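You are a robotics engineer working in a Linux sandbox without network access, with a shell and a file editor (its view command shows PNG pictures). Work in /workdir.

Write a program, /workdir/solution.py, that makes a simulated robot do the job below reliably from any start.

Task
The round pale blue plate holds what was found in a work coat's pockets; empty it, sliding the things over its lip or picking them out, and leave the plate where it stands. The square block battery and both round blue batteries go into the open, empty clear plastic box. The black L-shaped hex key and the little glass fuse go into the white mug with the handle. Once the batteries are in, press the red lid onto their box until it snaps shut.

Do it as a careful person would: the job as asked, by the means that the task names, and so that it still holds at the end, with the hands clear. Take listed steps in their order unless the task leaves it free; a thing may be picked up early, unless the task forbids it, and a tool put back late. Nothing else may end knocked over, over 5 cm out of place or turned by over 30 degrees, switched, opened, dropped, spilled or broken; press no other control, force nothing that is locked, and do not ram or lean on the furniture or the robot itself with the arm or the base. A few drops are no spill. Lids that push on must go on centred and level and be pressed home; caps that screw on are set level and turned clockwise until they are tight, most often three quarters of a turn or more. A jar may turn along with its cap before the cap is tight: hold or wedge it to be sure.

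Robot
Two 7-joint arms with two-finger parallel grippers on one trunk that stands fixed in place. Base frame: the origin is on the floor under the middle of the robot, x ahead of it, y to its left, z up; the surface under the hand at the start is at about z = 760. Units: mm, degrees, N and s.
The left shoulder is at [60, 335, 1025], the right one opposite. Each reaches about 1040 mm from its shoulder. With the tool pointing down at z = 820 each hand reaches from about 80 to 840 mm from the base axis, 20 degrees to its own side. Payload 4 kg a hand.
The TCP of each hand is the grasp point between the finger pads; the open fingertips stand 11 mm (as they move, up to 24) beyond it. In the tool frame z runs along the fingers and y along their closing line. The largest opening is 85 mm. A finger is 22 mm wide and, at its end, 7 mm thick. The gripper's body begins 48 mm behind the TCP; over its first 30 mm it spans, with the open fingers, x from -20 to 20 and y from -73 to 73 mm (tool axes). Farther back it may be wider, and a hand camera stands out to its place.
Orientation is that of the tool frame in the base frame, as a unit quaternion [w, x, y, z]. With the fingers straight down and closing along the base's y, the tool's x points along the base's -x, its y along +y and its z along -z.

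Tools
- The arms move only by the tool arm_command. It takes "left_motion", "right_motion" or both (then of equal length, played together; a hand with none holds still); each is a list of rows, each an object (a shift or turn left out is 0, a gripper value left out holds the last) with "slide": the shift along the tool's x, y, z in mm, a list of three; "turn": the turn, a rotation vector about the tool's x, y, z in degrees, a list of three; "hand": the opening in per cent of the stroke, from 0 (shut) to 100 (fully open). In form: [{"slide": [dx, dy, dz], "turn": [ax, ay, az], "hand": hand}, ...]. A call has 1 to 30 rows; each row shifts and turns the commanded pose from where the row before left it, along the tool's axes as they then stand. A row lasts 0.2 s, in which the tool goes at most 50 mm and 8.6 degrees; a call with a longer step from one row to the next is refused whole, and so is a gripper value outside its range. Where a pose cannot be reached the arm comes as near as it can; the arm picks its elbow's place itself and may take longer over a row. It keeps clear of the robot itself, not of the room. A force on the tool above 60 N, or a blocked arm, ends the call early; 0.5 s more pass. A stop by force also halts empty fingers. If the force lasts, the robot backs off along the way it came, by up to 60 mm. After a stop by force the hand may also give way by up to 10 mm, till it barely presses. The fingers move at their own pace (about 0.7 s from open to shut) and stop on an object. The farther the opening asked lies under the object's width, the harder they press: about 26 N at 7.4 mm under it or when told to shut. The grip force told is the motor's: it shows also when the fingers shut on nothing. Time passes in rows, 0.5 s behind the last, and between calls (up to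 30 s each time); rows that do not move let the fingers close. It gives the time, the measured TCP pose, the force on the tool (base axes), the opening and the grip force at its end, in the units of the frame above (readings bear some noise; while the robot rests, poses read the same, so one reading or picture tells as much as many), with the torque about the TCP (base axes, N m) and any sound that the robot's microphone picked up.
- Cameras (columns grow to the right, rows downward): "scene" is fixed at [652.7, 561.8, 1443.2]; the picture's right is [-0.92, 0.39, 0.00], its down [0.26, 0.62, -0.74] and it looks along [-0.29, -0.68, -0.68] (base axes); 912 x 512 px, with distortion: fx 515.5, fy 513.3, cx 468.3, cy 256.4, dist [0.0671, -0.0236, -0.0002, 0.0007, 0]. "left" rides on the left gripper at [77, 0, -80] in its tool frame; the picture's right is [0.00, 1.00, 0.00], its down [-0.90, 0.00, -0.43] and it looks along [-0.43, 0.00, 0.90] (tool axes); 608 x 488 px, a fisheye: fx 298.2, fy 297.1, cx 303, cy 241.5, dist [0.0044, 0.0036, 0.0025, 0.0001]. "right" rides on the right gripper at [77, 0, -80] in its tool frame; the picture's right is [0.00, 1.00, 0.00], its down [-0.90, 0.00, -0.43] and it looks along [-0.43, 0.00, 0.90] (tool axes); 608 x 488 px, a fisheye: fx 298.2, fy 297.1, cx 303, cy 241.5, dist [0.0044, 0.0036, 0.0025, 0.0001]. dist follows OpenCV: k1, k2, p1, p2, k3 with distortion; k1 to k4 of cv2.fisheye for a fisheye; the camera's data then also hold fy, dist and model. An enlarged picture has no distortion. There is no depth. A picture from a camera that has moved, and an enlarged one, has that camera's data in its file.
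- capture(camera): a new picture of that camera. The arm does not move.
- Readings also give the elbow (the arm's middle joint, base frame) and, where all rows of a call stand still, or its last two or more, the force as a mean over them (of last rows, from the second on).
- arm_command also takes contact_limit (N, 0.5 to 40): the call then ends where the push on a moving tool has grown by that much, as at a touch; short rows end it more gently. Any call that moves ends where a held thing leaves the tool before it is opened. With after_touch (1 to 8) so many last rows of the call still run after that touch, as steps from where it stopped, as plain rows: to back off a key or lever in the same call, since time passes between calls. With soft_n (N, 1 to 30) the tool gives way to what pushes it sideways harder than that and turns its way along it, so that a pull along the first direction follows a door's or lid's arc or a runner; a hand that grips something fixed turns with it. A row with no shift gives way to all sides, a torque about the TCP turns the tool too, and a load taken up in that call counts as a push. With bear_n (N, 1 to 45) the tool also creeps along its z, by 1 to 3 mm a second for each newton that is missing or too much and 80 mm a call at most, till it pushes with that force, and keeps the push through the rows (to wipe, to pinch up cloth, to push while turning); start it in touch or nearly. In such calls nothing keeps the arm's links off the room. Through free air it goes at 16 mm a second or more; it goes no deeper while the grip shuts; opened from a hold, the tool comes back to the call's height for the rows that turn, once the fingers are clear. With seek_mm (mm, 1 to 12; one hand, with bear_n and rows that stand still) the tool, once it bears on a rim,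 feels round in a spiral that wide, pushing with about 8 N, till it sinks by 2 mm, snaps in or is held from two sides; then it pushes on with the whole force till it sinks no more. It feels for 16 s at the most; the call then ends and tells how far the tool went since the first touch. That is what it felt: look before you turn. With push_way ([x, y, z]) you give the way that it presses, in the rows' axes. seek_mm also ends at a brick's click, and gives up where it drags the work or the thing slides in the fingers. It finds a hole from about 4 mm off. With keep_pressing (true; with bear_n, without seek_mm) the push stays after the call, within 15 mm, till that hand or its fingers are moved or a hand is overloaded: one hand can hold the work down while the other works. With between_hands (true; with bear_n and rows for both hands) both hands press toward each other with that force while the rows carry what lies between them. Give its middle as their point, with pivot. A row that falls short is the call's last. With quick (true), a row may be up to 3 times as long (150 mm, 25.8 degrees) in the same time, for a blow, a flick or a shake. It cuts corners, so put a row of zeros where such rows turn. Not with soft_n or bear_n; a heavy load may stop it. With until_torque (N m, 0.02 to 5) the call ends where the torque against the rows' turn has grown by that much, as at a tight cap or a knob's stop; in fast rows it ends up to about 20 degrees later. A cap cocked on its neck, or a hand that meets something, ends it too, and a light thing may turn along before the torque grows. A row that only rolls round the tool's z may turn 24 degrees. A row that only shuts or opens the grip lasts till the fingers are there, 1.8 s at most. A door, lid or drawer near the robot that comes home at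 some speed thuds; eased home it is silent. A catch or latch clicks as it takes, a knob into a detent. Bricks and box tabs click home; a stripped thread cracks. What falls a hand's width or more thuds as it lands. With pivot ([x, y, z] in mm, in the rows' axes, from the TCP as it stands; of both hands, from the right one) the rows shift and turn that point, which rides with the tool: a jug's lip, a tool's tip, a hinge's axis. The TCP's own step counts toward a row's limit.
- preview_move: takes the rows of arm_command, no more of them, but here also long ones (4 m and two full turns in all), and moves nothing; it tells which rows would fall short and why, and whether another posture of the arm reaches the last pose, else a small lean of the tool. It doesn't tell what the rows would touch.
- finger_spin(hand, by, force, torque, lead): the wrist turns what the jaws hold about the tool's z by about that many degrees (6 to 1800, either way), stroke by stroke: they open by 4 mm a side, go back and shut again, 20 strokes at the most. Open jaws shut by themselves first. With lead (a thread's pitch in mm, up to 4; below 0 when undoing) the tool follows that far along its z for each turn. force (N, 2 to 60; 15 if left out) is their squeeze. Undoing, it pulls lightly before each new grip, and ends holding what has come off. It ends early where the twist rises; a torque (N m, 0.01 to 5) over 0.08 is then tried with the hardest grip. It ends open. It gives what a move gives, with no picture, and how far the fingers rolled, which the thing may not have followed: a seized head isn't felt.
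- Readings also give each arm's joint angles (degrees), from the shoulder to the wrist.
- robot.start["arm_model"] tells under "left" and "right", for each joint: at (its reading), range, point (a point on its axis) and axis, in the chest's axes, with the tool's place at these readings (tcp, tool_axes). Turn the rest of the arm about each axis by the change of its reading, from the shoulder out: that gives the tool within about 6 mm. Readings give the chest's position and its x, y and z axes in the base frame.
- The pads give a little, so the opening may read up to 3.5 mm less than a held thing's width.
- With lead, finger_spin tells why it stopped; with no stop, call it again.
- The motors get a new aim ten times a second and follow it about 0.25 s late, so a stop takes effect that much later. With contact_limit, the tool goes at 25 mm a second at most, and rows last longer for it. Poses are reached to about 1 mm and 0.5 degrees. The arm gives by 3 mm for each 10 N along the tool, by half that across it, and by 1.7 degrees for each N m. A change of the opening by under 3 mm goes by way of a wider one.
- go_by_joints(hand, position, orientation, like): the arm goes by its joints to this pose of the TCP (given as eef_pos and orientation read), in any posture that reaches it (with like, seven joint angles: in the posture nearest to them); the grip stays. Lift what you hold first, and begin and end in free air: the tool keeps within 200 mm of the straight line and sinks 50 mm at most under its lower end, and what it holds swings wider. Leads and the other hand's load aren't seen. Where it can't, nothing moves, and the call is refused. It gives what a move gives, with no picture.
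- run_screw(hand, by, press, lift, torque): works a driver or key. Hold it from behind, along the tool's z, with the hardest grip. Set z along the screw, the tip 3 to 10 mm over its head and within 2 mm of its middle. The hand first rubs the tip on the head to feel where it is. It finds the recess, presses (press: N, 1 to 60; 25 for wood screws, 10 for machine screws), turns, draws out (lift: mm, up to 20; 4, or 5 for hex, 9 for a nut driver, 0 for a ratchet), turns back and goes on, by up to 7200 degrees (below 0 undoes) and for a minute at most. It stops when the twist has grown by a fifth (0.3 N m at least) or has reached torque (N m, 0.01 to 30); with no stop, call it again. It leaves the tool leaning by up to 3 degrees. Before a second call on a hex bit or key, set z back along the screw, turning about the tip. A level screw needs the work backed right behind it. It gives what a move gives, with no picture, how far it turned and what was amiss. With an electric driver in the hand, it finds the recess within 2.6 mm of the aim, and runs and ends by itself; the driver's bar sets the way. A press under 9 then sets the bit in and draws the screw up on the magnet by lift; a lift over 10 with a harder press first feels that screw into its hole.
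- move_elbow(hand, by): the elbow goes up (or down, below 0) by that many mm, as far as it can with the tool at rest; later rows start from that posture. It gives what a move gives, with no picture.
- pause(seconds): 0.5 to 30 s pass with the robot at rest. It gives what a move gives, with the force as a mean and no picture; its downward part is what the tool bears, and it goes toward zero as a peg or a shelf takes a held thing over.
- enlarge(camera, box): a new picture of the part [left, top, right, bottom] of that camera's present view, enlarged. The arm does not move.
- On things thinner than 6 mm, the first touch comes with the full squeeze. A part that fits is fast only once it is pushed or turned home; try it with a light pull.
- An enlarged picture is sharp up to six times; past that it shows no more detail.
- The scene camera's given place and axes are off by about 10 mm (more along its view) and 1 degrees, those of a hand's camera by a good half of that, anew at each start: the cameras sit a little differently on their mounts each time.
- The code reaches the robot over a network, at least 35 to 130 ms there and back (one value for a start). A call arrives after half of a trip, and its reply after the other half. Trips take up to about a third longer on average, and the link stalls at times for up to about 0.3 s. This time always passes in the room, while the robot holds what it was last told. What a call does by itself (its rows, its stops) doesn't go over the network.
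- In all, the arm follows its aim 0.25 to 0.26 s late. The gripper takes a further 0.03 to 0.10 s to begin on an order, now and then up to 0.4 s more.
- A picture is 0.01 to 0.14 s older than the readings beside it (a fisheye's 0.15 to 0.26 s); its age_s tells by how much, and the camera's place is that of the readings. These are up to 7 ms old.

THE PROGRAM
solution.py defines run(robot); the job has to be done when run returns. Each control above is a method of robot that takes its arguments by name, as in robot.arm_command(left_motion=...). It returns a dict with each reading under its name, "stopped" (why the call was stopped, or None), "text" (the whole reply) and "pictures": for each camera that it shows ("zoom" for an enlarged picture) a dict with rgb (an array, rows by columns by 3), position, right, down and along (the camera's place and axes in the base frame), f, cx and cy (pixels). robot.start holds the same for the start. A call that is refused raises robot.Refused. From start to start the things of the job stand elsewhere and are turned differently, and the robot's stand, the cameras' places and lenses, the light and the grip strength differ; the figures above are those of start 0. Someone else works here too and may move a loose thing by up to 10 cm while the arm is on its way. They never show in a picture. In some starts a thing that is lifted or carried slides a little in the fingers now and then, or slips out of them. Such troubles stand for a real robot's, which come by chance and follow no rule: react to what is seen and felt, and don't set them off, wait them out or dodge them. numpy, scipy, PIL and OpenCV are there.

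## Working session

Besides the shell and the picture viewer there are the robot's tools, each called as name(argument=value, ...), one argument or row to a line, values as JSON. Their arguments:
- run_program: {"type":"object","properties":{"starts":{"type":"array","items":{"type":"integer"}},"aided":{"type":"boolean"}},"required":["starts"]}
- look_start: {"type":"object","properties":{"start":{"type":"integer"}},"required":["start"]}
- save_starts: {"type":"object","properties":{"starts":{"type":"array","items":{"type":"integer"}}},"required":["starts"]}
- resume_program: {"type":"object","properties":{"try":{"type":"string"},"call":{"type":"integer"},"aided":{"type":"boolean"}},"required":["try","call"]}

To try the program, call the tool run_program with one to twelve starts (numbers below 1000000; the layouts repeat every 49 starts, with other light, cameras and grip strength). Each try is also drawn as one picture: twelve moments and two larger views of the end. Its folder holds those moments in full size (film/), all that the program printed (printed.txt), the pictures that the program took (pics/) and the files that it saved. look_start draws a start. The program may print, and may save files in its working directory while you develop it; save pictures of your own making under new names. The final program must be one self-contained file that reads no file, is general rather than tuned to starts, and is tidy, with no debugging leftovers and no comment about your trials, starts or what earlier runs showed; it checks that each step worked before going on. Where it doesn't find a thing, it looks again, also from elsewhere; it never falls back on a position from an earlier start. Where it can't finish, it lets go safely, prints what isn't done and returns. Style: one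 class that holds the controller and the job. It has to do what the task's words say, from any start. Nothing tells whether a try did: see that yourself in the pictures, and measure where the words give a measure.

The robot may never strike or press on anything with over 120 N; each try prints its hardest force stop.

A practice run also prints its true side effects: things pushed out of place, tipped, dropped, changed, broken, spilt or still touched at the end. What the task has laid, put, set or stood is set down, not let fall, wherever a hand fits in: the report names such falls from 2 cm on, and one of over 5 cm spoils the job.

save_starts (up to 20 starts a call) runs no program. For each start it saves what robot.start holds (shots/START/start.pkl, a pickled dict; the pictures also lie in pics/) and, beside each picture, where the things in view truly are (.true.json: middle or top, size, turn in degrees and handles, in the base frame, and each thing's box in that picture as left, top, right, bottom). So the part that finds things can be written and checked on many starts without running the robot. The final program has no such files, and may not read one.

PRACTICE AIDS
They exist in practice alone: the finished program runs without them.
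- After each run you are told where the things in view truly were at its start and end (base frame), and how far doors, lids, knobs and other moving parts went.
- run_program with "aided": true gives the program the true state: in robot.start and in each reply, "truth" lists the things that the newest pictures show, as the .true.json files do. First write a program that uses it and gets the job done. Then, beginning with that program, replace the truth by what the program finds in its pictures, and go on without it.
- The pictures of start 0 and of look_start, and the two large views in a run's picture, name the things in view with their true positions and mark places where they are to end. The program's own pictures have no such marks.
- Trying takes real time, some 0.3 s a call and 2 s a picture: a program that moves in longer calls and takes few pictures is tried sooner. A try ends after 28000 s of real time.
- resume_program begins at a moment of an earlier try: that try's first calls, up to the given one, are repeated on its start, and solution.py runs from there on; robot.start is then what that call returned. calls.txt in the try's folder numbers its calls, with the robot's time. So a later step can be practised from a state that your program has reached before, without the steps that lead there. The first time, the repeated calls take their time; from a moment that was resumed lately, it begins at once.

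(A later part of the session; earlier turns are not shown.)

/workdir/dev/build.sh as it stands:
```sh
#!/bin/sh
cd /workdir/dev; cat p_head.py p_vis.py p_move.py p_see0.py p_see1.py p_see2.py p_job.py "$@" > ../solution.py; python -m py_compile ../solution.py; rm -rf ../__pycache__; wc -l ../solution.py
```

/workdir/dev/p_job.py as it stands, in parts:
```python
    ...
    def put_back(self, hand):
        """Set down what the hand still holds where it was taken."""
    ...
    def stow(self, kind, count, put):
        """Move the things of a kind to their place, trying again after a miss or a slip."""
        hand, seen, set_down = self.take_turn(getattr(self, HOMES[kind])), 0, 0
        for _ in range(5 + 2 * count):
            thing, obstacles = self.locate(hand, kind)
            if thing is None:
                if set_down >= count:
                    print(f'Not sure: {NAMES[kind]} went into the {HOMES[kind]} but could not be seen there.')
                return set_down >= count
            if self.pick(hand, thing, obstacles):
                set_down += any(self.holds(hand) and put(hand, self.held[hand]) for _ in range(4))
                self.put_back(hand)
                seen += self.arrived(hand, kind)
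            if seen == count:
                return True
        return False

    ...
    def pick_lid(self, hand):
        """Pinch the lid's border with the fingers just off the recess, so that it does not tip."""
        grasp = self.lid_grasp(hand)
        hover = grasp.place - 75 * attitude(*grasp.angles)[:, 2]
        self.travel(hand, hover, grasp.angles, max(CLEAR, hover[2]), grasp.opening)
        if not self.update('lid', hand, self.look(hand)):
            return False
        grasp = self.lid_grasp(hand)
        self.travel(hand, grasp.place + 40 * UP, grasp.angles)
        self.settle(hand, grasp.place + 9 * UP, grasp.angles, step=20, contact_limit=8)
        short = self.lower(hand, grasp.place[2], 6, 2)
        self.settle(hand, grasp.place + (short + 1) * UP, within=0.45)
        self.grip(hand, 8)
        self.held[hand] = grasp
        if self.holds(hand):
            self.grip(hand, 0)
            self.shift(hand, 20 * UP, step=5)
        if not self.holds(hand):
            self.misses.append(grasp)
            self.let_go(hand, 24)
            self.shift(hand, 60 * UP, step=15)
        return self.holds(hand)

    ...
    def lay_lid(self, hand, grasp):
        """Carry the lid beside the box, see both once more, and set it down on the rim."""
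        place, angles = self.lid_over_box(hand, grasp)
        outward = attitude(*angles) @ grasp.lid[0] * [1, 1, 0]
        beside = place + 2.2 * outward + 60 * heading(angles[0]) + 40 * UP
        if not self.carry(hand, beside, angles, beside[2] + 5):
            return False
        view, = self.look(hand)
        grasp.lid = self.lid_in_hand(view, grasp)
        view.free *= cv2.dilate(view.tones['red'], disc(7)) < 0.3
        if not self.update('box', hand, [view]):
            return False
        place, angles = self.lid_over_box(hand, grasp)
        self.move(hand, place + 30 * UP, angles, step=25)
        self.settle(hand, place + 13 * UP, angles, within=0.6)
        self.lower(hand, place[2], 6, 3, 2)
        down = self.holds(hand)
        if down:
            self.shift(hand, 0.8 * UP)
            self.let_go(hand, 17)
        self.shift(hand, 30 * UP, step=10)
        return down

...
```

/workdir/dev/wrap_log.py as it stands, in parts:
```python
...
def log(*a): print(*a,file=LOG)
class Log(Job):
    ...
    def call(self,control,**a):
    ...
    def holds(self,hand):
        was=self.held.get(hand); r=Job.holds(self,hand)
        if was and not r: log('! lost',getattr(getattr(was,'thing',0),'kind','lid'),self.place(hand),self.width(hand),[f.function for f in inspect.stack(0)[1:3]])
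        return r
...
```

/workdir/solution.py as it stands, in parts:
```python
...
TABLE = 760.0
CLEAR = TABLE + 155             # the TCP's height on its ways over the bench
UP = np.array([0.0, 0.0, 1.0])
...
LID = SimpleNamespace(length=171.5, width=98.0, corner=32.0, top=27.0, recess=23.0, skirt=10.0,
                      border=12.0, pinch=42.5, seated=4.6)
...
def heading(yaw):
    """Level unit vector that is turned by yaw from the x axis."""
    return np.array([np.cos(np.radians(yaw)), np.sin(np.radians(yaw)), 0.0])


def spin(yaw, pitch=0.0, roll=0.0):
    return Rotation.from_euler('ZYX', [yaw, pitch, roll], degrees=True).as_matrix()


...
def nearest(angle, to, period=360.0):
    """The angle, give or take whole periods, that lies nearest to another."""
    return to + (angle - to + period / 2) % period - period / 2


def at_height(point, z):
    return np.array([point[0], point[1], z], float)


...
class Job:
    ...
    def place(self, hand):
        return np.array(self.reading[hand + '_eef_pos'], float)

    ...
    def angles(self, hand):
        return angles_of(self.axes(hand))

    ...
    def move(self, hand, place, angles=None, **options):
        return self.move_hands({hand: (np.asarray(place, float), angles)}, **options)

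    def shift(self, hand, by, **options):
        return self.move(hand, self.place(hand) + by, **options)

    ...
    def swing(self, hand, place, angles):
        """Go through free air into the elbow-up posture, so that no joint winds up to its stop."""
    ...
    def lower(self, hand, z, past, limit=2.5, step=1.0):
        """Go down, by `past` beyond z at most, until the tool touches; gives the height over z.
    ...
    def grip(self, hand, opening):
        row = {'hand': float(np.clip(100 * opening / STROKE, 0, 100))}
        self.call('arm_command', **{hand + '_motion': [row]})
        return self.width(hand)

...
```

```bash
cd /workdir; ls runs/029_start104 | head -70
```

```text
calls.txt
film
film.png
log.txt
pics
printed.txt
solution.py
v00_find_plate_l.pkl
v01_find_plate_r.pkl
v02_survey_bench_l.pkl
v03_survey_bench_r.pkl
v04_survey_bench_l.pkl
v05_survey_bench_r.pkl
v06_survey_bench_l.pkl
v07_survey_bench_r.pkl
v08_survey_bench_l.pkl
v09_survey_bench_r.pkl
v10_survey_bench_l.pkl
v11_survey_bench_r.pkl
v12_survey_bench_l.pkl
v13_survey_bench_r.pkl
v14_survey_bench_l.pkl
v15_survey_bench_r.pkl
v16_locate_l.pkl
v17_locate_l.pkl
v18_pick_l.pkl
v19_put_in_box_l.pkl
v20_arrived_l.pkl
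v21_locate_l.pkl
v22_locate_l.pkl
v23_pick_l.pkl
v24_put_in_box_l.pkl
v25_arrived_l.pkl
v26_locate_l.pkl
v27_locate_l.pkl
v28_pick_l.pkl
v29_put_in_box_l.pkl
v30_arrived_l.pkl
v31_locate_r.pkl
v32_locate_r.pkl
v33_pick_r.pkl
v34_aim_at_mug_r.pkl
v35_arrived_r.pkl
v36_locate_r.pkl
v37_locate_r.pkl
v38_pick_r.pkl
v39_aim_at_mug_r.pkl
v40_arrived_r.pkl
v41_pick_lid_l.pkl
v42_close_box_l.pkl
v43_close_box_l.pkl
v44_pick_lid_l.pkl
v45_lay_lid_l.pkl
v46_press_lid_l.pkl
```

```bash
cd /workdir/runs; for r in 029*; do echo == $r; grep -E 'grip<pick |grip<pick_lid|grip<press|carry<lay_lid' $r/log.txt | grep -vE ' g 0\.[0-9] ' | awk '{printf "%s/%s ", $(NF-4), $(NF-2)} END {print ""}'; done; grep -n -B3 -A6 'grip<pick_lid' 029_start154/log.txt | tail -22; grep -n '"hand": 9\.' -A2 029_start154/calls.txt | head; tail -45 029_start154/calls.txt | head -20 | cut -c1-250
```

```text
== 029_start104
14.3/24.6 14.0/27.3 17.7/25.1 6.5/32.8 5.7/31.8 11.9/20.8 11.9/20.7 the/the 12.4/19.8 12.4/33.9 12.4/33.8 12.4/34.2 0.0/27.0 
== 029_start154
14.5/22.9 14.3/22.5 17.6/24.2 6.3/28.5 5.7/27.6 11.8/17.8 11.8/18.0 11.8/17.7 11.8/17.9 0.4/22.6 
== 029_start2
14.6/15.9 14.1/15.9 17.7/13.9 6.4/19.5 5.5/18.7 11.6/9.1 11.6/20.6 11.6/21.3 11.6/21.0 0.1/16.9 
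== 029_start205
14.5/17.4 13.7/16.6 17.6/17.3 6.4/19.6 5.6/18.8 11.9/8.0 11.9/20.6 11.9/20.6 11.9/20.8 0.0/16.3 
== 029_start256
14.3/32.7 13.9/35.5 17.6/30.9 6.1/42.2 5.5/40.4 11.8/19.3 11.8/43.2 11.8/42.9 11.8/42.8 0.0/34.5 
== 029_start54
14.1/20.7 14.0/21.2 17.6/18.9 6.5/11.5 5.7/23.1 12.3/10.5 12.3/24.6 12.3/24.4 12.3/24.8 0.0/20.0 
181-# arrived key True {'box': 1728, 'mug': np.int64(563)}
182-  337.8 r park<take_turn             [ 336.  -337.3  964.2] [-100   20    0] w 85.3 g 0.1 Fz 0.4 
183-  339.8 r swing<park                 [ 400.1 -379.8 1050.2] [-90   0   0] w 85.3 g 0.1 Fz 0.6 
184:  341.2 l grip<pick_lid              [ 400.   379.8 1049.8] [90  0  0] w 29.9 g 0.0 Fz -0.2 
185-  343.8 l swing<pick_lid             [517.4 -69.2 914.4] [89 22  0] w 29.9 g 0.1 Fz 0.3 
186-  344.8 l pick_lid<f                 [518.  -68.8 879.4] [89 22  0] w 29.9 g 0.1 Fz -0.1 
187-# update 41_pick_lid_l lid True [ 560.  -100.3  786.7] 89.8 tilt 0.2 share 1.00 moved 1.1 err [0.3 0. ] -0.2 tilt 0 z [770.0, 787.0]
188-  347.6 l pick_lid<f                 [517.4 -68.2 913.8] [89 22  0] w 29.9 g 0.1 Fz -0.6 
189-  348.7 l swing<pick_lid             [517.4 -98.7 914.5] [90 20  0] w 29.9 g 0.1 Fz -0.6 
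190-  349.9 l pick_lid<f                 [518.2 -98.5 849. ] [90 20  0] w 29.9 g 0.1 Fz -0.1 
--
196-  358.3 l settle<pick_lid            [518.2 -98.  809.9] [90 20  0] w 29.9 g 0.1 Fz -0.4 
197-  359.1 l settle<pick_lid            [517.1 -98.  808.9] [90 20  0] w 29.9 g 0.0 Fz 0.2 
198-  359.9 l settle<pick_lid            [517.2 -99.2 808.8] [90 20  0] w 29.9 g 0.1 Fz -0.2 
199:  361.1 l grip<pick_lid              [517.2 -99.2 809.5] [90 20  0] w 11.8 g 17.8 Fz 0.6 
200:  361.9 l grip<pick_lid              [517.2 -99.3 809.5] [90 20  0] w 11.8 g 18.0 Fz -0.1 
201-  363.3 l pick_lid<f                 [517.3 -99.4 828.9] [90 20  0] w 11.8 g 17.8 Fz -0.2 
202-# pick_lid True
203-  364.5 l carry<lay_lid              [ 516.7 -100.3  915.2] [90 20  0] w 11.8 g 17.7 Fz -0.1 
204-  368.0 l swing<carry                [491.1 347.4 915.2] [90 20  0] w 11.8 g 17.9 Fz -0.8 
205-  368.8 l carry<lay_lid              [491.1 346.3 904.8] [90 20  0] w 11.8 g 17.9 Fz -0.5 
206-# lid in hand [-1.7 -0.3 -0.3] [-0.  -0.8  0. ] 0 [865.0, 883.0]
214 336.5 s pause
215 336.6 s capture
216 337.8 s arm_command
217 339.8 s go_by_joints
218 341.2 s arm_command
219 343.8 s go_by_joints
220 344.8 s arm_command
221 345.9 s pause
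222 346.0 s capture
223 347.6 s arm_command
224 348.7 s go_by_joints
225 349.9 s arm_command
226 351.8 s arm_command
227 352.6 s arm_command
228 353.4 s arm_command
229 356.7 s arm_command
230 357.5 s arm_command
231 358.3 s arm_command
232 359.1 s arm_command
233 359.9 s arm_command
```

View /workdir/start0/pics/000_scene.png

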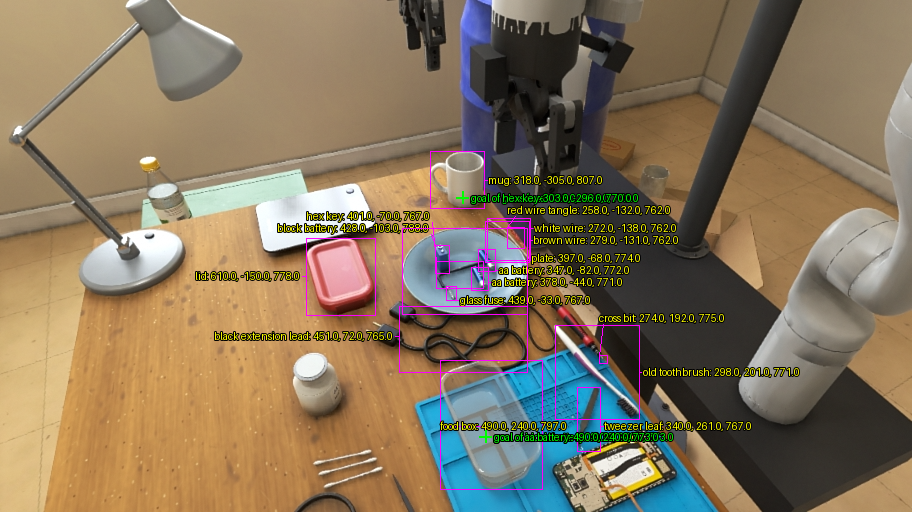

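View /workdir/runs/029_start104/film.png

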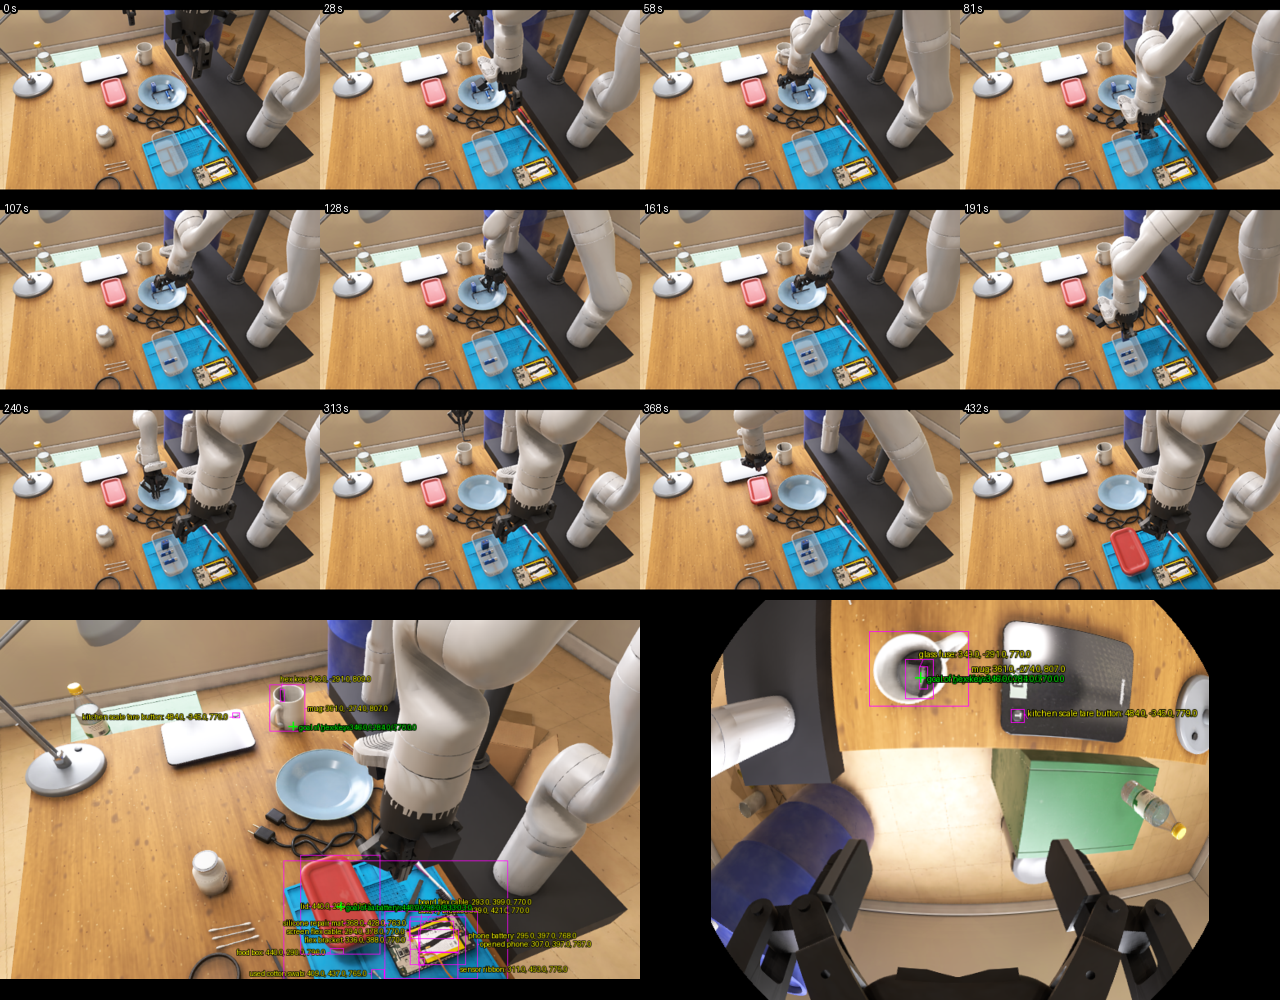

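```bash
cd /workdir/dev; cp -r /workdir/dev /workdir/dev_old3; python - <<'E'
import re
p='p_job.py'; s=open(p).read()
old="""        self.grip(hand, 8)
        self.held[hand] = grasp
        if self.holds(hand):
            self.grip(hand, 0)
            self.shift(hand, 20 * UP, step=5)
"""
new="""        for opening in (LID.border - 2, 0):
            self.grip(hand, opening)
        self.held[hand] = grasp
        if self.holds(hand):
            self.shift(hand, 20 * UP, step=5)
"""
assert old in s; s=s.replace(old,new)
old="""        self.lower(hand, place[2], 6, 3, 2)
        down = self.holds(hand)
"""
new="""        down = self.lower(hand, place[2], 10, 3, 2) > -8 and self.holds(hand)
"""
assert old in s; s=s.replace(old,new)
old="""                set_down += any(self.holds(hand) and put(hand, self.held[hand]) for _ in range(4))
                self.put_back(hand)
                seen += self.arrived(hand, kind)
"""
new="""                released = any(self.holds(hand) and put(hand, self.held[hand]) for _ in range(4))
                self.put_back(hand)
                where, arrived = at_height(self.place(hand), TABLE), self.arrived(hand, kind)
                if released and not arrived:
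                    self.losses.append(where)
                seen, set_down = seen + arrived, set_down + released
"""
assert old in s; s=s.replace(old,new)
open(p,'w').write(s)
E
cat > wrap_fault.py <<'E'


PLAN=%PLAN%
class Fault(Log):
    """drops[kind] = fraction of the way at which the fingers open; offs[kind] = belief error"""
    def __init__(self,robot):
        Log.__init__(self,robot)
        self.rng=np.random.default_rng(int(abs(sum(robot.start['left_eef_pos'])*10+robot.start['right_eef_pos'][1]*1000)))
        self.drops={k:[float(self.rng.choice(PLAN['frac']))] for k in PLAN['drop'] if self.rng.random()<PLAN['p']}
        self.offs=set(PLAN.get('off',()))
        log('# faults',self.drops,self.offs)
    def carry(self,hand,place,angles,height):
        g=self.held[hand]; kind=getattr(getattr(g,'thing',0),'kind','lid')
        if self.drops.get(kind):
            f=self.drops[kind].pop(); h=max(height,CLEAR); here=self.place(hand); a0=self.angles(hand)
            if f<0: self.move(hand,at_height(here,here[2]-f*(h-here[2])),step=30)
            else:
                self.move(hand,at_height(here,h),step=30)
                if f>0: self.swing(hand,at_height(here+f*(place-here),h),a0+f*(nearest(np.r_[angles,0][:3],a0)-a0))
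            if self.holds(hand):
                self.call('arm_command',**{hand+'_motion':[{'hand':100*(g.across+12)/85},{'hand':100*(g.across+12)/85},{'hand':0}]})
                self.grip(hand,0); log('! DROPPED',kind,f,self.place(hand)-self.plate)
            return self.holds(hand)
        return Log.carry(self,hand,place,angles,height)
    def nudge(self,kind):
        if kind in self.offs:
            self.offs.discard(kind); t=getattr(self,kind); d=self.rng.uniform(40,100)*heading(self.rng.uniform(0,360)); t.at=t.at+d
            t.yaw+=self.rng.uniform(-25,25)*(kind!='mug'); t.axes=spin(t.yaw); log('! NUDGED',kind,d)
    def put_in_box(self,*a):
        self.nudge('box'); return Log.put_in_box(self,*a)
    def aim_at_mug(self,*a):
        self.nudge('mug'); return Log.aim_at_mug(self,*a)
    def pick_lid(self,*a):
        self.nudge('lid'); return Log.pick_lid(self,*a)
MAIN=Fault
E
cat > fault.sh <<'E'
#!/bin/sh
cd /workdir/dev; python - "$1" <<'P'
import sys; open('wf.py','w').write(open('wrap_fault.py').read().replace('%PLAN%',sys.argv[1]))
P
./build.sh wrap_log.py wf.py
E
chmod +x fault.sh; ./fault.sh "dict(drop=['cell','block','fuse','key','lid'],frac=[-0.6,0,0.3,0.5,0.7],p=0.6,off=['box','mug','lid'])"
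```

```text
1231 ../solution.py
```

run_program(
  starts=[4,12,20,25],
  aided=true,
)

```text
start 4: the program ran to its end; ended at 461 s after 327 calls; force stops 0; side effects: none; picture: runs/030_start4/film.png
truly, at the start (base frame, mm): block battery middle [529.0, -3.0, 788.0], turned -90.0 degrees; food box middle [590.0, 340.0, 797.0], turned -90.0 degrees; aa battery middle [478.0, 56.0, 771.0], turned -94.0 degrees; aa battery middle [447.0, 18.0, 772.0], turned -88.0 degrees; glass fuse middle [539.0, 67.0, 767.0], turned -90.0 degrees; mug middle [405.0, -309.0, 807.0], turned 91.0 degrees; hex key middle [501.0, 30.0, 767.0], turned 0.0 degrees; cross bit middle [374.0, 292.0, 775.0], turned 10.0 degrees; precision screwdriver middle [377.0, 234.0, 772.0], turned 10.0 degrees; old toothbrush middle [398.0, 301.0, 771.0], turned -79.0 degrees; screwdriver swivel cap middle [380.0, 167.0, 769.0], turned to 0.0 degrees (shut 0.0, open 360.0); plate middle [497.0, 32.0, 774.0], turned -90.0 degrees; thin black cable middle [423.0, 150.0, 763.0]; tweezer leaf middle [440.0, 361.0, 767.0], turned to 3.2 degrees (shut 3.0, open 0.0); brown wire middle [379.0, -31.0, 762.0]; white wire middle [372.0, -38.0, 762.0]
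truly, at the end (base frame, mm): food box middle [590.0, 340.0, 796.0], turned -90.0 degrees; glass fuse middle [406.0, -331.0, 770.0], turned -102.0 degrees; mug middle [405.0, -309.0, 807.0], turned 91.0 degrees; hex key middle [395.0, -328.0, 807.0], turned 61.0 degrees; charging port plate middle [397.0, 432.0, 769.0], turned -90.0 degrees; tweezer leaf middle [440.0, 361.0, 767.0], turned to 3.2 degrees (shut 3.0, open 0.0); screen flex cable middle [444.0, 428.0, 770.0], turned -90.0 degrees; old toothbrush middle [398.0, 301.0, 771.0], turned -79.0 degrees; bent tweezers middle [445.0, 369.0, 763.0], turned 41.0 degrees; cross bit middle [374.0, 292.0, 775.0], turned 10.0 degrees; speaker module middle [394.0, 447.0, 767.0], turned -90.0 degrees; board flex cable middle [443.0, 449.0, 770.0], turned -90.0 degrees; phone battery middle [445.0, 447.0, 768.0], turned -90.0 degrees; lid middle [590.0, 340.0, 826.0], turned -90.0 degrees; flex bracket middle [486.0, 438.0, 770.0], turned -90.0 degrees; opened phone middle [457.0, 447.0, 767.0], turned -90.0 degrees
truly, parts that move: screwdriver swivel cap turns from 0 (shut) to 360 (open) degrees: 0 at the start, 0 to 0 on the way, 0 at the end; tweezer leaf turns from 3 (shut) to 0 (open) degrees: 3.2 at the start, 3.2 to 3.2 on the way, 3.2 at the end; kitchen scale tare button slides from 0 (shut) to 2 (open) mm: -0 at the start, -0 to -0 on the way, -0 at the end
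Done.

start 12: the program ran to its end; ended at 851 s after 577 calls; force stops 0; side effects: mug tipped; mug was pushed out of place; picture: runs/030_start12/film.png
truly, at the start (base frame, mm): block battery middle [579.0, -53.0, 788.0], turned -90.0 degrees; food box middle [655.0, 289.0, 797.0], turned -96.0 degrees; aa battery middle [528.0, 6.0, 771.0], turned -94.0 degrees; aa battery middle [497.0, -32.0, 772.0], turned -88.0 degrees; glass fuse middle [589.0, 17.0, 767.0], turned -90.0 degrees; mug middle [480.0, -341.0, 807.0], turned -19.0 degrees; hex key middle [551.0, -20.0, 767.0], turned 0.0 degrees; precision screwdriver middle [427.0, 184.0, 772.0], turned 10.0 degrees; cross bit middle [424.0, 242.0, 775.0], turned 10.0 degrees; screwdriver swivel cap middle [430.0, 117.0, 769.0], turned to 0.0 degrees (shut 0.0, open 360.0); old toothbrush middle [448.0, 251.0, 771.0], turned -79.0 degrees; thin black cable middle [473.0, 100.0, 763.0]; tweezer leaf middle [490.0, 311.0, 767.0], turned to 3.2 degrees (shut 3.0, open 0.0); bent tweezers middle [495.0, 319.0, 763.0], turned 41.0 degrees; black extension lead middle [601.0, 122.0, 765.0]; plate middle [547.0, -18.0, 774.0], turned -90.0 degrees
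truly, at the end (base frame, mm): food box middle [657.0, 289.0, 796.0], turned -97.0 degrees; mug middle [464.0, -308.0, 793.0], turned -31.0 degrees; hex key middle [446.0, -242.0, 762.0], turned 108.0 degrees; charging port plate middle [447.0, 382.0, 769.0], turned -90.0 degrees; speaker module middle [444.0, 397.0, 767.0], turned -90.0 degrees; screen flex cable middle [494.0, 378.0, 770.0], turned -90.0 degrees; board flex cable middle [493.0, 399.0, 770.0], turned -90.0 degrees; phone battery middle [495.0, 397.0, 768.0], turned -90.0 degrees; sensor ribbon middle [511.0, 453.0, 775.0]; tweezer leaf middle [490.0, 311.0, 767.0], turned to 3.2 degrees (shut 3.0, open 0.0); bent tweezers middle [495.0, 319.0, 763.0], turned 41.0 degrees; opened phone middle [507.0, 397.0, 767.0], turned -90.0 degrees; cross bit middle [424.0, 242.0, 775.0], turned 10.0 degrees; old toothbrush middle [448.0, 251.0, 771.0], turned -79.0 degrees; flex bracket middle [536.0, 388.0, 770.0], turned -90.0 degrees; battery bracket middle [539.0, 421.0, 770.0], turned -90.0 degrees
truly, parts that move: screwdriver swivel cap turns from 0 (shut) to 360 (open) degrees: 0 at the start, 0 to 0 on the way, 0 at the end; tweezer leaf turns from 3 (shut) to 0 (open) degrees: 3.2 at the start, 3.2 to 3.2 on the way, 3.2 at the end; kitchen scale tare button slides from 0 (shut) to 2 (open) mm: -0 at the start, -0 to -0 on the way, -0 at the end
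Not done: the hex key into the mug

start 20: the program ran to its end; ended at 648 s after 454 calls; force stops 0; side effects: job slip was pushed out of place; picture: runs/030_start20/film.png
truly, at the start (base frame, mm): block battery middle [379.0, -53.0, 788.0], turned -90.0 degrees; food box middle [465.0, 287.0, 797.0], turned 91.0 degrees; aa battery middle [328.0, 8.0, 771.0], turned -94.0 degrees; aa battery middle [297.0, -32.0, 772.0], turned -88.0 degrees; glass fuse middle [389.0, 17.0, 767.0], turned -90.0 degrees; mug middle [384.0, -290.0, 807.0], turned 98.0 degrees; hex key middle [351.0, -20.0, 767.0], turned 0.0 degrees; lid middle [560.0, -100.0, 778.0], turned -90.0 degrees; plate middle [347.0, -18.0, 774.0], turned -90.0 degrees; extension lead coupler middle [482.0, 29.0, 768.0], turned -57.0 degrees; extension lead plug middle [523.0, 61.0, 768.0], turned -51.0 degrees; kitchen scale middle [570.0, -290.0, 769.0], turned -90.0 degrees; black extension lead middle [401.0, 122.0, 765.0]; kitchen scale tare button middle [484.0, -345.0, 779.0], slid to -0.0 (shut 0.0, open 2.0); brown wire middle [229.0, -81.0, 762.0]; white wire middle [222.0, -88.0, 762.0]
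truly, at the end (base frame, mm): block battery middle [464.0, 249.0, 794.0], turned 1.0 degrees; food box middle [465.0, 288.0, 796.0], turned 91.0 degrees; aa battery middle [469.0, 286.0, 777.0], turned 1.0 degrees; aa battery middle [468.0, 265.0, 777.0], turned 1.0 degrees; glass fuse middle [388.0, -314.0, 770.0], turned -94.0 degrees; mug middle [385.0, -290.0, 807.0], turned 98.0 degrees; hex key middle [382.0, -315.0, 809.0], turned 78.0 degrees; kitchen scale tare button middle [484.0, -345.0, 779.0], slid to -0.0 (shut 0.0, open 2.0); flex bracket middle [336.0, 388.0, 770.0], turned -90.0 degrees; battery bracket middle [339.0, 421.0, 770.0], turned -90.0 degrees; used cotton swab middle [409.0, 437.0, 765.0], turned -69.0 degrees; silicone repair mat middle [368.0, 428.0, 763.0], turned -90.0 degrees; opened phone middle [307.0, 397.0, 767.0], turned -90.0 degrees; sensor ribbon middle [311.0, 453.0, 775.0]; screen flex cable middle [294.0, 378.0, 770.0], turned -90.0 degrees; board flex cable middle [293.0, 399.0, 770.0], turned -90.0 degrees
truly, parts that move: kitchen scale tare button slides from 0 (shut) to 2 (open) mm: -0 at the start, -0 to -0 on the way, -0 at the end; tweezer leaf turns from 3 (shut) to 0 (open) degrees: 3.2 at the start, 3.2 to 3.2 on the way, 3.2 at the end; screwdriver swivel cap turns from 0 (shut) to 360 (open) degrees: 0 at the start, 0 to 0 on the way, 0 at the end; syringe plunger slides from 0 (shut) to 42 (open) mm: -0 at the start, -0 to -0 on the way, -0 at the end
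Not done: the lid onto the box until it snaps shut

start 25: the program ran to its end; ended at 492 s after 353 calls; force stops 0; side effects: none; picture: runs/030_start25/film.png
truly, at the start (base frame, mm): block battery middle [579.0, -53.0, 788.0], turned -90.0 degrees; food box middle [640.0, 290.0, 797.0], turned -90.0 degrees; aa battery middle [528.0, 6.0, 771.0], turned -94.0 degrees; aa battery middle [497.0, -32.0, 772.0], turned -88.0 degrees; glass fuse middle [589.0, 17.0, 767.0], turned -90.0 degrees; mug middle [470.0, -335.0, 807.0], turned -48.0 degrees; hex key middle [551.0, -20.0, 767.0], turned 0.0 degrees; precision screwdriver middle [427.0, 184.0, 772.0], turned 10.0 degrees; screwdriver swivel cap middle [430.0, 117.0, 769.0], turned to 0.0 degrees (shut 0.0, open 360.0); old toothbrush middle [448.0, 251.0, 771.0], turned -79.0 degrees; thin black cable middle [473.0, 100.0, 763.0]; white wire middle [422.0, -88.0, 762.0]; brown wire middle [429.0, -81.0, 762.0]; red wire tangle middle [408.0, -82.0, 762.0], turned -89.0 degrees; tweezer leaf middle [490.0, 311.0, 767.0], turned to 3.2 degrees (shut 3.0, open 0.0); bent tweezers middle [495.0, 319.0, 763.0], turned 41.0 degrees
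truly, at the end (base frame, mm): food box middle [640.0, 290.0, 796.0], turned -90.0 degrees; aa battery middle [644.0, 264.0, 777.0], turned 0.0 degrees; glass fuse middle [463.0, -324.0, 770.0], turned -106.0 degrees; mug middle [469.0, -332.0, 807.0], turned -57.0 degrees; hex key middle [452.0, -318.0, 809.0], turned 54.0 degrees; speaker module middle [444.0, 397.0, 767.0], turned -90.0 degrees; opened phone middle [507.0, 397.0, 767.0], turned -90.0 degrees; old toothbrush middle [448.0, 251.0, 771.0], turned -79.0 degrees; back cover middle [489.0, 512.0, 769.0], turned 70.0 degrees; silicone repair mat middle [568.0, 428.0, 763.0], turned -90.0 degrees; kitchen scale tare button middle [684.0, -345.0, 779.0], slid to -0.0 (shut 0.0, open 2.0); thin black cable middle [473.0, 100.0, 763.0]; white wire middle [422.0, -88.0, 762.0]; red wire tangle middle [408.0, -82.0, 762.0], turned -89.0 degrees; brown wire middle [429.0, -81.0, 762.0]; black extension lead middle [601.0, 122.0, 765.0]
truly, parts that move: screwdriver swivel cap turns from 0 (shut) to 360 (open) degrees: 0 at the start, 0 to 0 on the way, 0 at the end; tweezer leaf turns from 3 (shut) to 0 (open) degrees: 3.2 at the start, 3.2 to 3.2 on the way, 3.2 at the end; kitchen scale tare button slides from 0 (shut) to 2 (open) mm: -0 at the start, -0 to -0 on the way, -0 at the end
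Not done: the lid onto the box until it snaps shut
```

```bash
cd /workdir/runs; for r in 030_start4 030_start12 030_start20 030_start25; do echo == $r; grep -E '^!|faults' $r/log.txt | cut -c1-170; done
```

```text
== 030_start4
# faults {'fuse': [0.3], 'lid': [-0.6]} {'box', 'mug', 'lid'}
! NUDGED box [ 62.8 -11.4   0. ]
! update 19_put_in_box_l box False [590.7 339.9 827. ] 89.7 tilt 0.0 share 0.89 moved 62.7 err [0.1 0.7] -0.3 tilt 0 z [766.0, 827.0]
! put_in_box False
! NUDGED mug [ -7.9 -73.5   0. ]
! DROPPED fuse 0.3 [  -1.1 -129.1  171.1]
! lost fuse [495.6 -96.7 931.1] 0.1 ['carry', 'aim_at_mug']
! put_fuse_in_mug False
! update 35_arrived_r mug False [ 404.9 -327.2  854.2] 0.0 tilt 0.0 share 1.00 moved 72.8 err [-1.2  0.4] 0.0 tilt 0 z [760.0, 855.0]
! arrived fuse False {'box': 1448, 'mug': np.int64(2)}
! locate fuse 37 4 [  -1.9 -140.9    3.1] (32.0, 6.3, 6.3) 101 score 0.89 cost 0.3 err [-1.5 -0.6] -0.3 tilt 30 z [759.0, 767.0]
! NUDGED lid [ 82.7 -28.7   0. ]
! update 49_pick_lid_l lid False [709.3 -50.5 787.9] 89.8 tilt 1.0 share 1.00 moved 86.1 err [ 0.5 -0.7] -0.2 tilt 0 z [770.0, 787.0]
! pick_lid False
! DROPPED lid -0.6 [169.9 -80.3 121.5]
! lost lid [666.9 -47.8 881.5] 0.0 ['carry', 'lay_lid']
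! lay_lid False
== 030_start12
# faults {'cell': [0.5], 'fuse': [0.5], 'key': [0.7]} {'lid', 'mug', 'box'}
! NUDGED box [-28.7 -51.8   0. ]
! DROPPED cell 0.5 [  9.7 150.6 155.3]
! lost cell [556.5 133.2 915.3] 0.0 ['carry', 'put_in_box']
! put_in_box False
! update 19_arrived_l box False [654.3 288.6 825.5] 83.7 tilt 0.0 share 0.97 moved 60.0 err [ 0.5 -0.6] -0.3 tilt 0 z [766.0, 827.0]
! arrived cell False {'box': 0, 'mug': 0.0}
! locate cell 26 4 [ 33.9 193.5   7. ] (50.0, 14.0, 14.0) -29 score 572.16 cost 24.3 err [-1.9  0.4] -1.1 tilt 59 z [757.0, 777.0]
! NUDGED mug [ 31.4 -65.6   0. ]
! DROPPED fuse 0.5 [  -7.7 -208.2  170.2]
! lost fuse [ 540.3 -226.5  930.2] 0.0 ['carry', 'aim_at_mug']
! put_fuse_in_mug False
! update 41_arrived_r mug False [ 464.  -336.   854.9] 0.0 tilt 0.0 share 0.95 moved 71.9 err [ 0.2 -0.5] 0.0 tilt 0 z [760.0, 855.0]
! arrived fuse False {'box': 1732, 'mug': np.int64(0)}
! locate fuse 43 4 [   2.1 -255.5    3.1] (32.0, 6.3, 6.3) 114 score 0.89 cost 8.1 err [ 2.8 -0.7] 8.6 tilt 30 z [759.0, 767.0]
! DROPPED key 0.7 [ -77.6 -269.4  170.2]
! lost key [ 470.3 -287.7  930.2] 0.0 ['carry', 'aim_at_mug']
! put_key_in_mug False
! arrived key False {'box': 1732, 'mug': np.int64(121)}
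! locate key 54 4 [ -87.7 -219.2    2.5] (95.0, 36.0, 5.0) 108 score 0.64 cost 12.2 err [-0.6 -0.7] -0.3 tilt 0 z [760.0, 765.0]
! pick False
! locate key 59 6 [ -87.2 -219.1    2.5] (95.0, 36.0, 5.0) 108 score 0.37 cost 12.5 err [-0.5 -1.2] 0.7 tilt 0 z [760.0, 765.0]
! again 65_pick_r
! pick False
! locate key 66 6 [ -87.1 -218.8    2.5] (95.0, 36.0, 5.0) 108 score 0.36 cost 12.7 err [-0.2 -1.4] -0.3 tilt 0 z [760.0, 765.0]
! again 72_pick_r
! pick False
! locate key 73 6 [ -87.  -217.8    2.5] (95.0, 36.0, 5.0) 108 score 0.36 cost 12.2 err [ 1.1 -0.9] 0.4 tilt 0 z [760.0, 765.0]
! again 79_pick_r
! pick False
! locate key 80 6 [ -86.7 -219.3    2.5] (95.0, 36.0, 5.0) 108 score 0.35 cost 13.0 err [-0.8 -0.7] 0.2 tilt 0 z [760.0, 765.0]
! again 86_pick_r
! pick False
! locate key 87 10
! NUDGED lid [ -5.5 -55.    0. ]
! update 97_pick_lid_l lid False [ 759.3 -100.8  785.3] 89.9 tilt 2.1 share 1.00 moved 55.6 err [ 0.8 -0.7] -0.1 tilt 0 z [770.0, 787.0]
! pick_lid False
! lay_lid False
== 030_start20
# faults {'cell': [0.0], 'block': [0.5], 'key': [-0.6], 'lid': [0.5]} {'lid', 'mug', 'box'}
! NUDGED box [-17.1  36.5   0. ]
! DROPPED cell 0.0 [-17.5  26.3 153.4]
! lost cell [329.2   8.8 913.4] 0.0 ['carry', 'put_in_box']
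! put_in_box False
! update 19_arrived_l box False [464.2 287.5 826. ] 91.2 tilt 0.0 share 1.00 moved 39.8 err [0.5 0.8] 0.2 tilt 0 z [766.0, 827.0]
! arrived cell False {'box': 0, 'mug': 0.0}
! DROPPED block 0.5 [ 51.4 133.3 155.2]
! lost block [398.1 115.5 915.2] 0.0 ['carry', 'put_in_box']
! put_in_box False
! arrived block False {'box': 884, 'mug': 0.0}
! locate block 35 4 [ 49.3 134.6  24. ] (26, 18, 48) 146 score 581.98 cost 0.1 err [ 0.  -0.4] 0.0 tilt 0 z [760.0, 808.0]
! NUDGED mug [27.8 57.9  0. ]
! update 45_aim_at_mug_r mug False [ 387.6 -309.5  855.2] 0.0 tilt 0.0 share 0.98 moved 64.3 err [-2.8 -0.8] 0.0 tilt 0 z [760.0, 855.0]
! put_fuse_in_mug False
! DROPPED key -0.6 [-39.  -17.1 121.3]
! lost key [308.9 -35.7 881.3] 0.0 ['carry', 'aim_at_mug']
! put_key_in_mug False
! arrived key False {'box': 1508, 'mug': np.int64(156)}
! NUDGED lid [-23.4 -35.4   0. ]
! update 57_pick_lid_l lid False [ 559.7 -100.2  787. ] 90.0 tilt 1.4 share 1.00 moved 43.4 err [ 0.2 -0.3] 0.0 tilt 0 z [770.0, 787.0]
! pick_lid False
! DROPPED lid 0.5 [167.1 142.2 155. ]
! lost lid [515.  123.5 915. ] 0.0 ['carry', 'lay_lid']
! lay_lid False
! update 59_close_box_l lid False [480.2 131.4 794.4] 36.1 tilt 10.3 share 0.75 moved 35.6 err [-2.6  0.2] 0.1 tilt 171 z [760.0, 805.0]
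! lost lid [459.  170.2 816.6] 0.0 ['pick_lid', 'f']
! pick_lid False
! lost lid [507.3  99.  814.5] 2.7 ['pick_lid', 'f']
! pick_lid False
! lost lid [457.8 172.9 819.6] 0.0 ['pick_lid', 'f']
! pick_lid False
! lost lid [505.1 104.8 815.4] 0.2 ['pick_lid', 'f']
! pick_lid False
! lost lid [464.6 172.2 818.1] 0.0 ['pick_lid', 'f']
! pick_lid False
== 030_start25
# faults {'lid': [0.0]} {'box', 'mug', 'lid'}
! NUDGED box [-24.3 -50.    0. ]
! update 19_put_in_box_l box False [639.7 289.6 826.1] 90.0 tilt 0.0 share 1.00 moved 56.4 err [ 0.4 -0.3] -0.0 tilt 0 z [766.0, 827.0]
! put_in_box False
! NUDGED mug [48.5 19.   0. ]
! update 35_aim_at_mug_r mug False [ 458.7 -321.7  855.1] -0.0 tilt 0.0 share 0.94 moved 51.3 err [-0.5  0.5] 0.0 tilt 0 z [760.0, 855.0]
! put_fuse_in_mug False
! NUDGED lid [ 62.2 -40.1   0. ]
! update 43_pick_lid_l lid False [ 759.2 -100.7  786.5] 90.1 tilt 0.6 share 0.92 moved 72.9 err [ 0.7 -0.8] 0.1 tilt 0 z [770.0, 787.0]
! pick_lid False
! DROPPED lid 0.0 [170.2 -74.7 152.6]
! lost lid [718.1 -92.1 912.6] 0.1 ['carry', 'lay_lid']
! lay_lid False
! update 45_close_box_l lid False [ 646.4 -112.7  802.6] 83.5 tilt 10.9 share 0.88 moved 74.6 err [2.4 2.8] 0.5 tilt 164 z [756.0, 819.0]
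! lost lid [ 614.9 -102.3  829.7] 3.0 ['pick_lid', 'f']
! pick_lid False
! lost lid [ 614.3 -102.7  821.9] 2.4 ['pick_lid', 'f']
! pick_lid False
! lost lid [ 632.3 -103.   827.8] 0.3 ['pick_lid', 'f']
! pick_lid False
! REFUSED go_by_joints it found no way there; nothing moved
! lost lid [ 630.8 -100.8  819.2] 2.8 ['pick_lid', 'f']
! pick_lid False
! lost lid [ 642.5 -101.3  815.5] 3.2 ['pick_lid', 'f']
! pick_lid False
```

```bash
cd /workdir/runs; grep -l "left the tool" */log.txt */printed.txt 2>/dev/null; for f in 024_start8/printed.txt 025_start57/log.txt; do echo == $f; grep -n -B6 -A3 "left the tool" $f | cut -c1-200 | head -50; done
```

```text
029_start104/log.txt
030_start12/log.txt
030_start20/log.txt
007_start0/printed.txt
008_start0/printed.txt
009_start0/printed.txt
010_start0/printed.txt
013_start0/printed.txt
016_start0/printed.txt
020_start0/printed.txt
024_start8/printed.txt
== 024_start8/printed.txt
151-  251.1 l settle<pick_lid              [ 517.2 -148.1  809.5] [90. 20. -0.] w 30.3 g 0.1 Fz -0.2 
152-  251.9 l settle<pick_lid              [ 517.2 -148.3  809.7] [90. 20. -0.] w 30.3 g 0.0 Fz 0.0 
153-  252.8 l grip<pick_lid                [ 517.5 -148.1  809.9] [90. 20.  0.] w 11.7 g 13.9 Fz 1.3 
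154-  253.8 l grip<pick_lid                [ 517.4 -148.1  809.9] [90. 20.  0.] w 11.7 g 33.1 Fz 0.5 
155-  255.2 l pick_lid<close_box           [ 517.1 -148.7  829.6] [90. 20.  0.] w 11.7 g 33.1 Fz -0.8 
156-  256.4 l travel<carry                 [ 517.  -149.3  910.9] [90. 20.  0.] w 11.7 g 32.6 Fz 0.1 
157:  258.7 l travel<carry                 [501.7 103.2 911.2] [90. 20. -0.] w 0.2 g 25.8 Fz 0.1 the held thing left the tool; the commanded p
158-  260.6 l travel<pick_lid              [ 518.8 -126.4  909.8] [90. 20.  0.] w 30.3 g 0.0 Fz 0.3 
159-  261.6 l travel<pick_lid              [ 515.9 -121.2  878.2] [90. 20. -0.] w 30.3 g 0.0 Fz 0.7 
160-MOVED lid namespace(at=array([ 560., -150.,  787.]), yaw=90.0) namespace(at=array([509., -35., 795.]), yaw=103.0)
== 025_start57/log.txt
```

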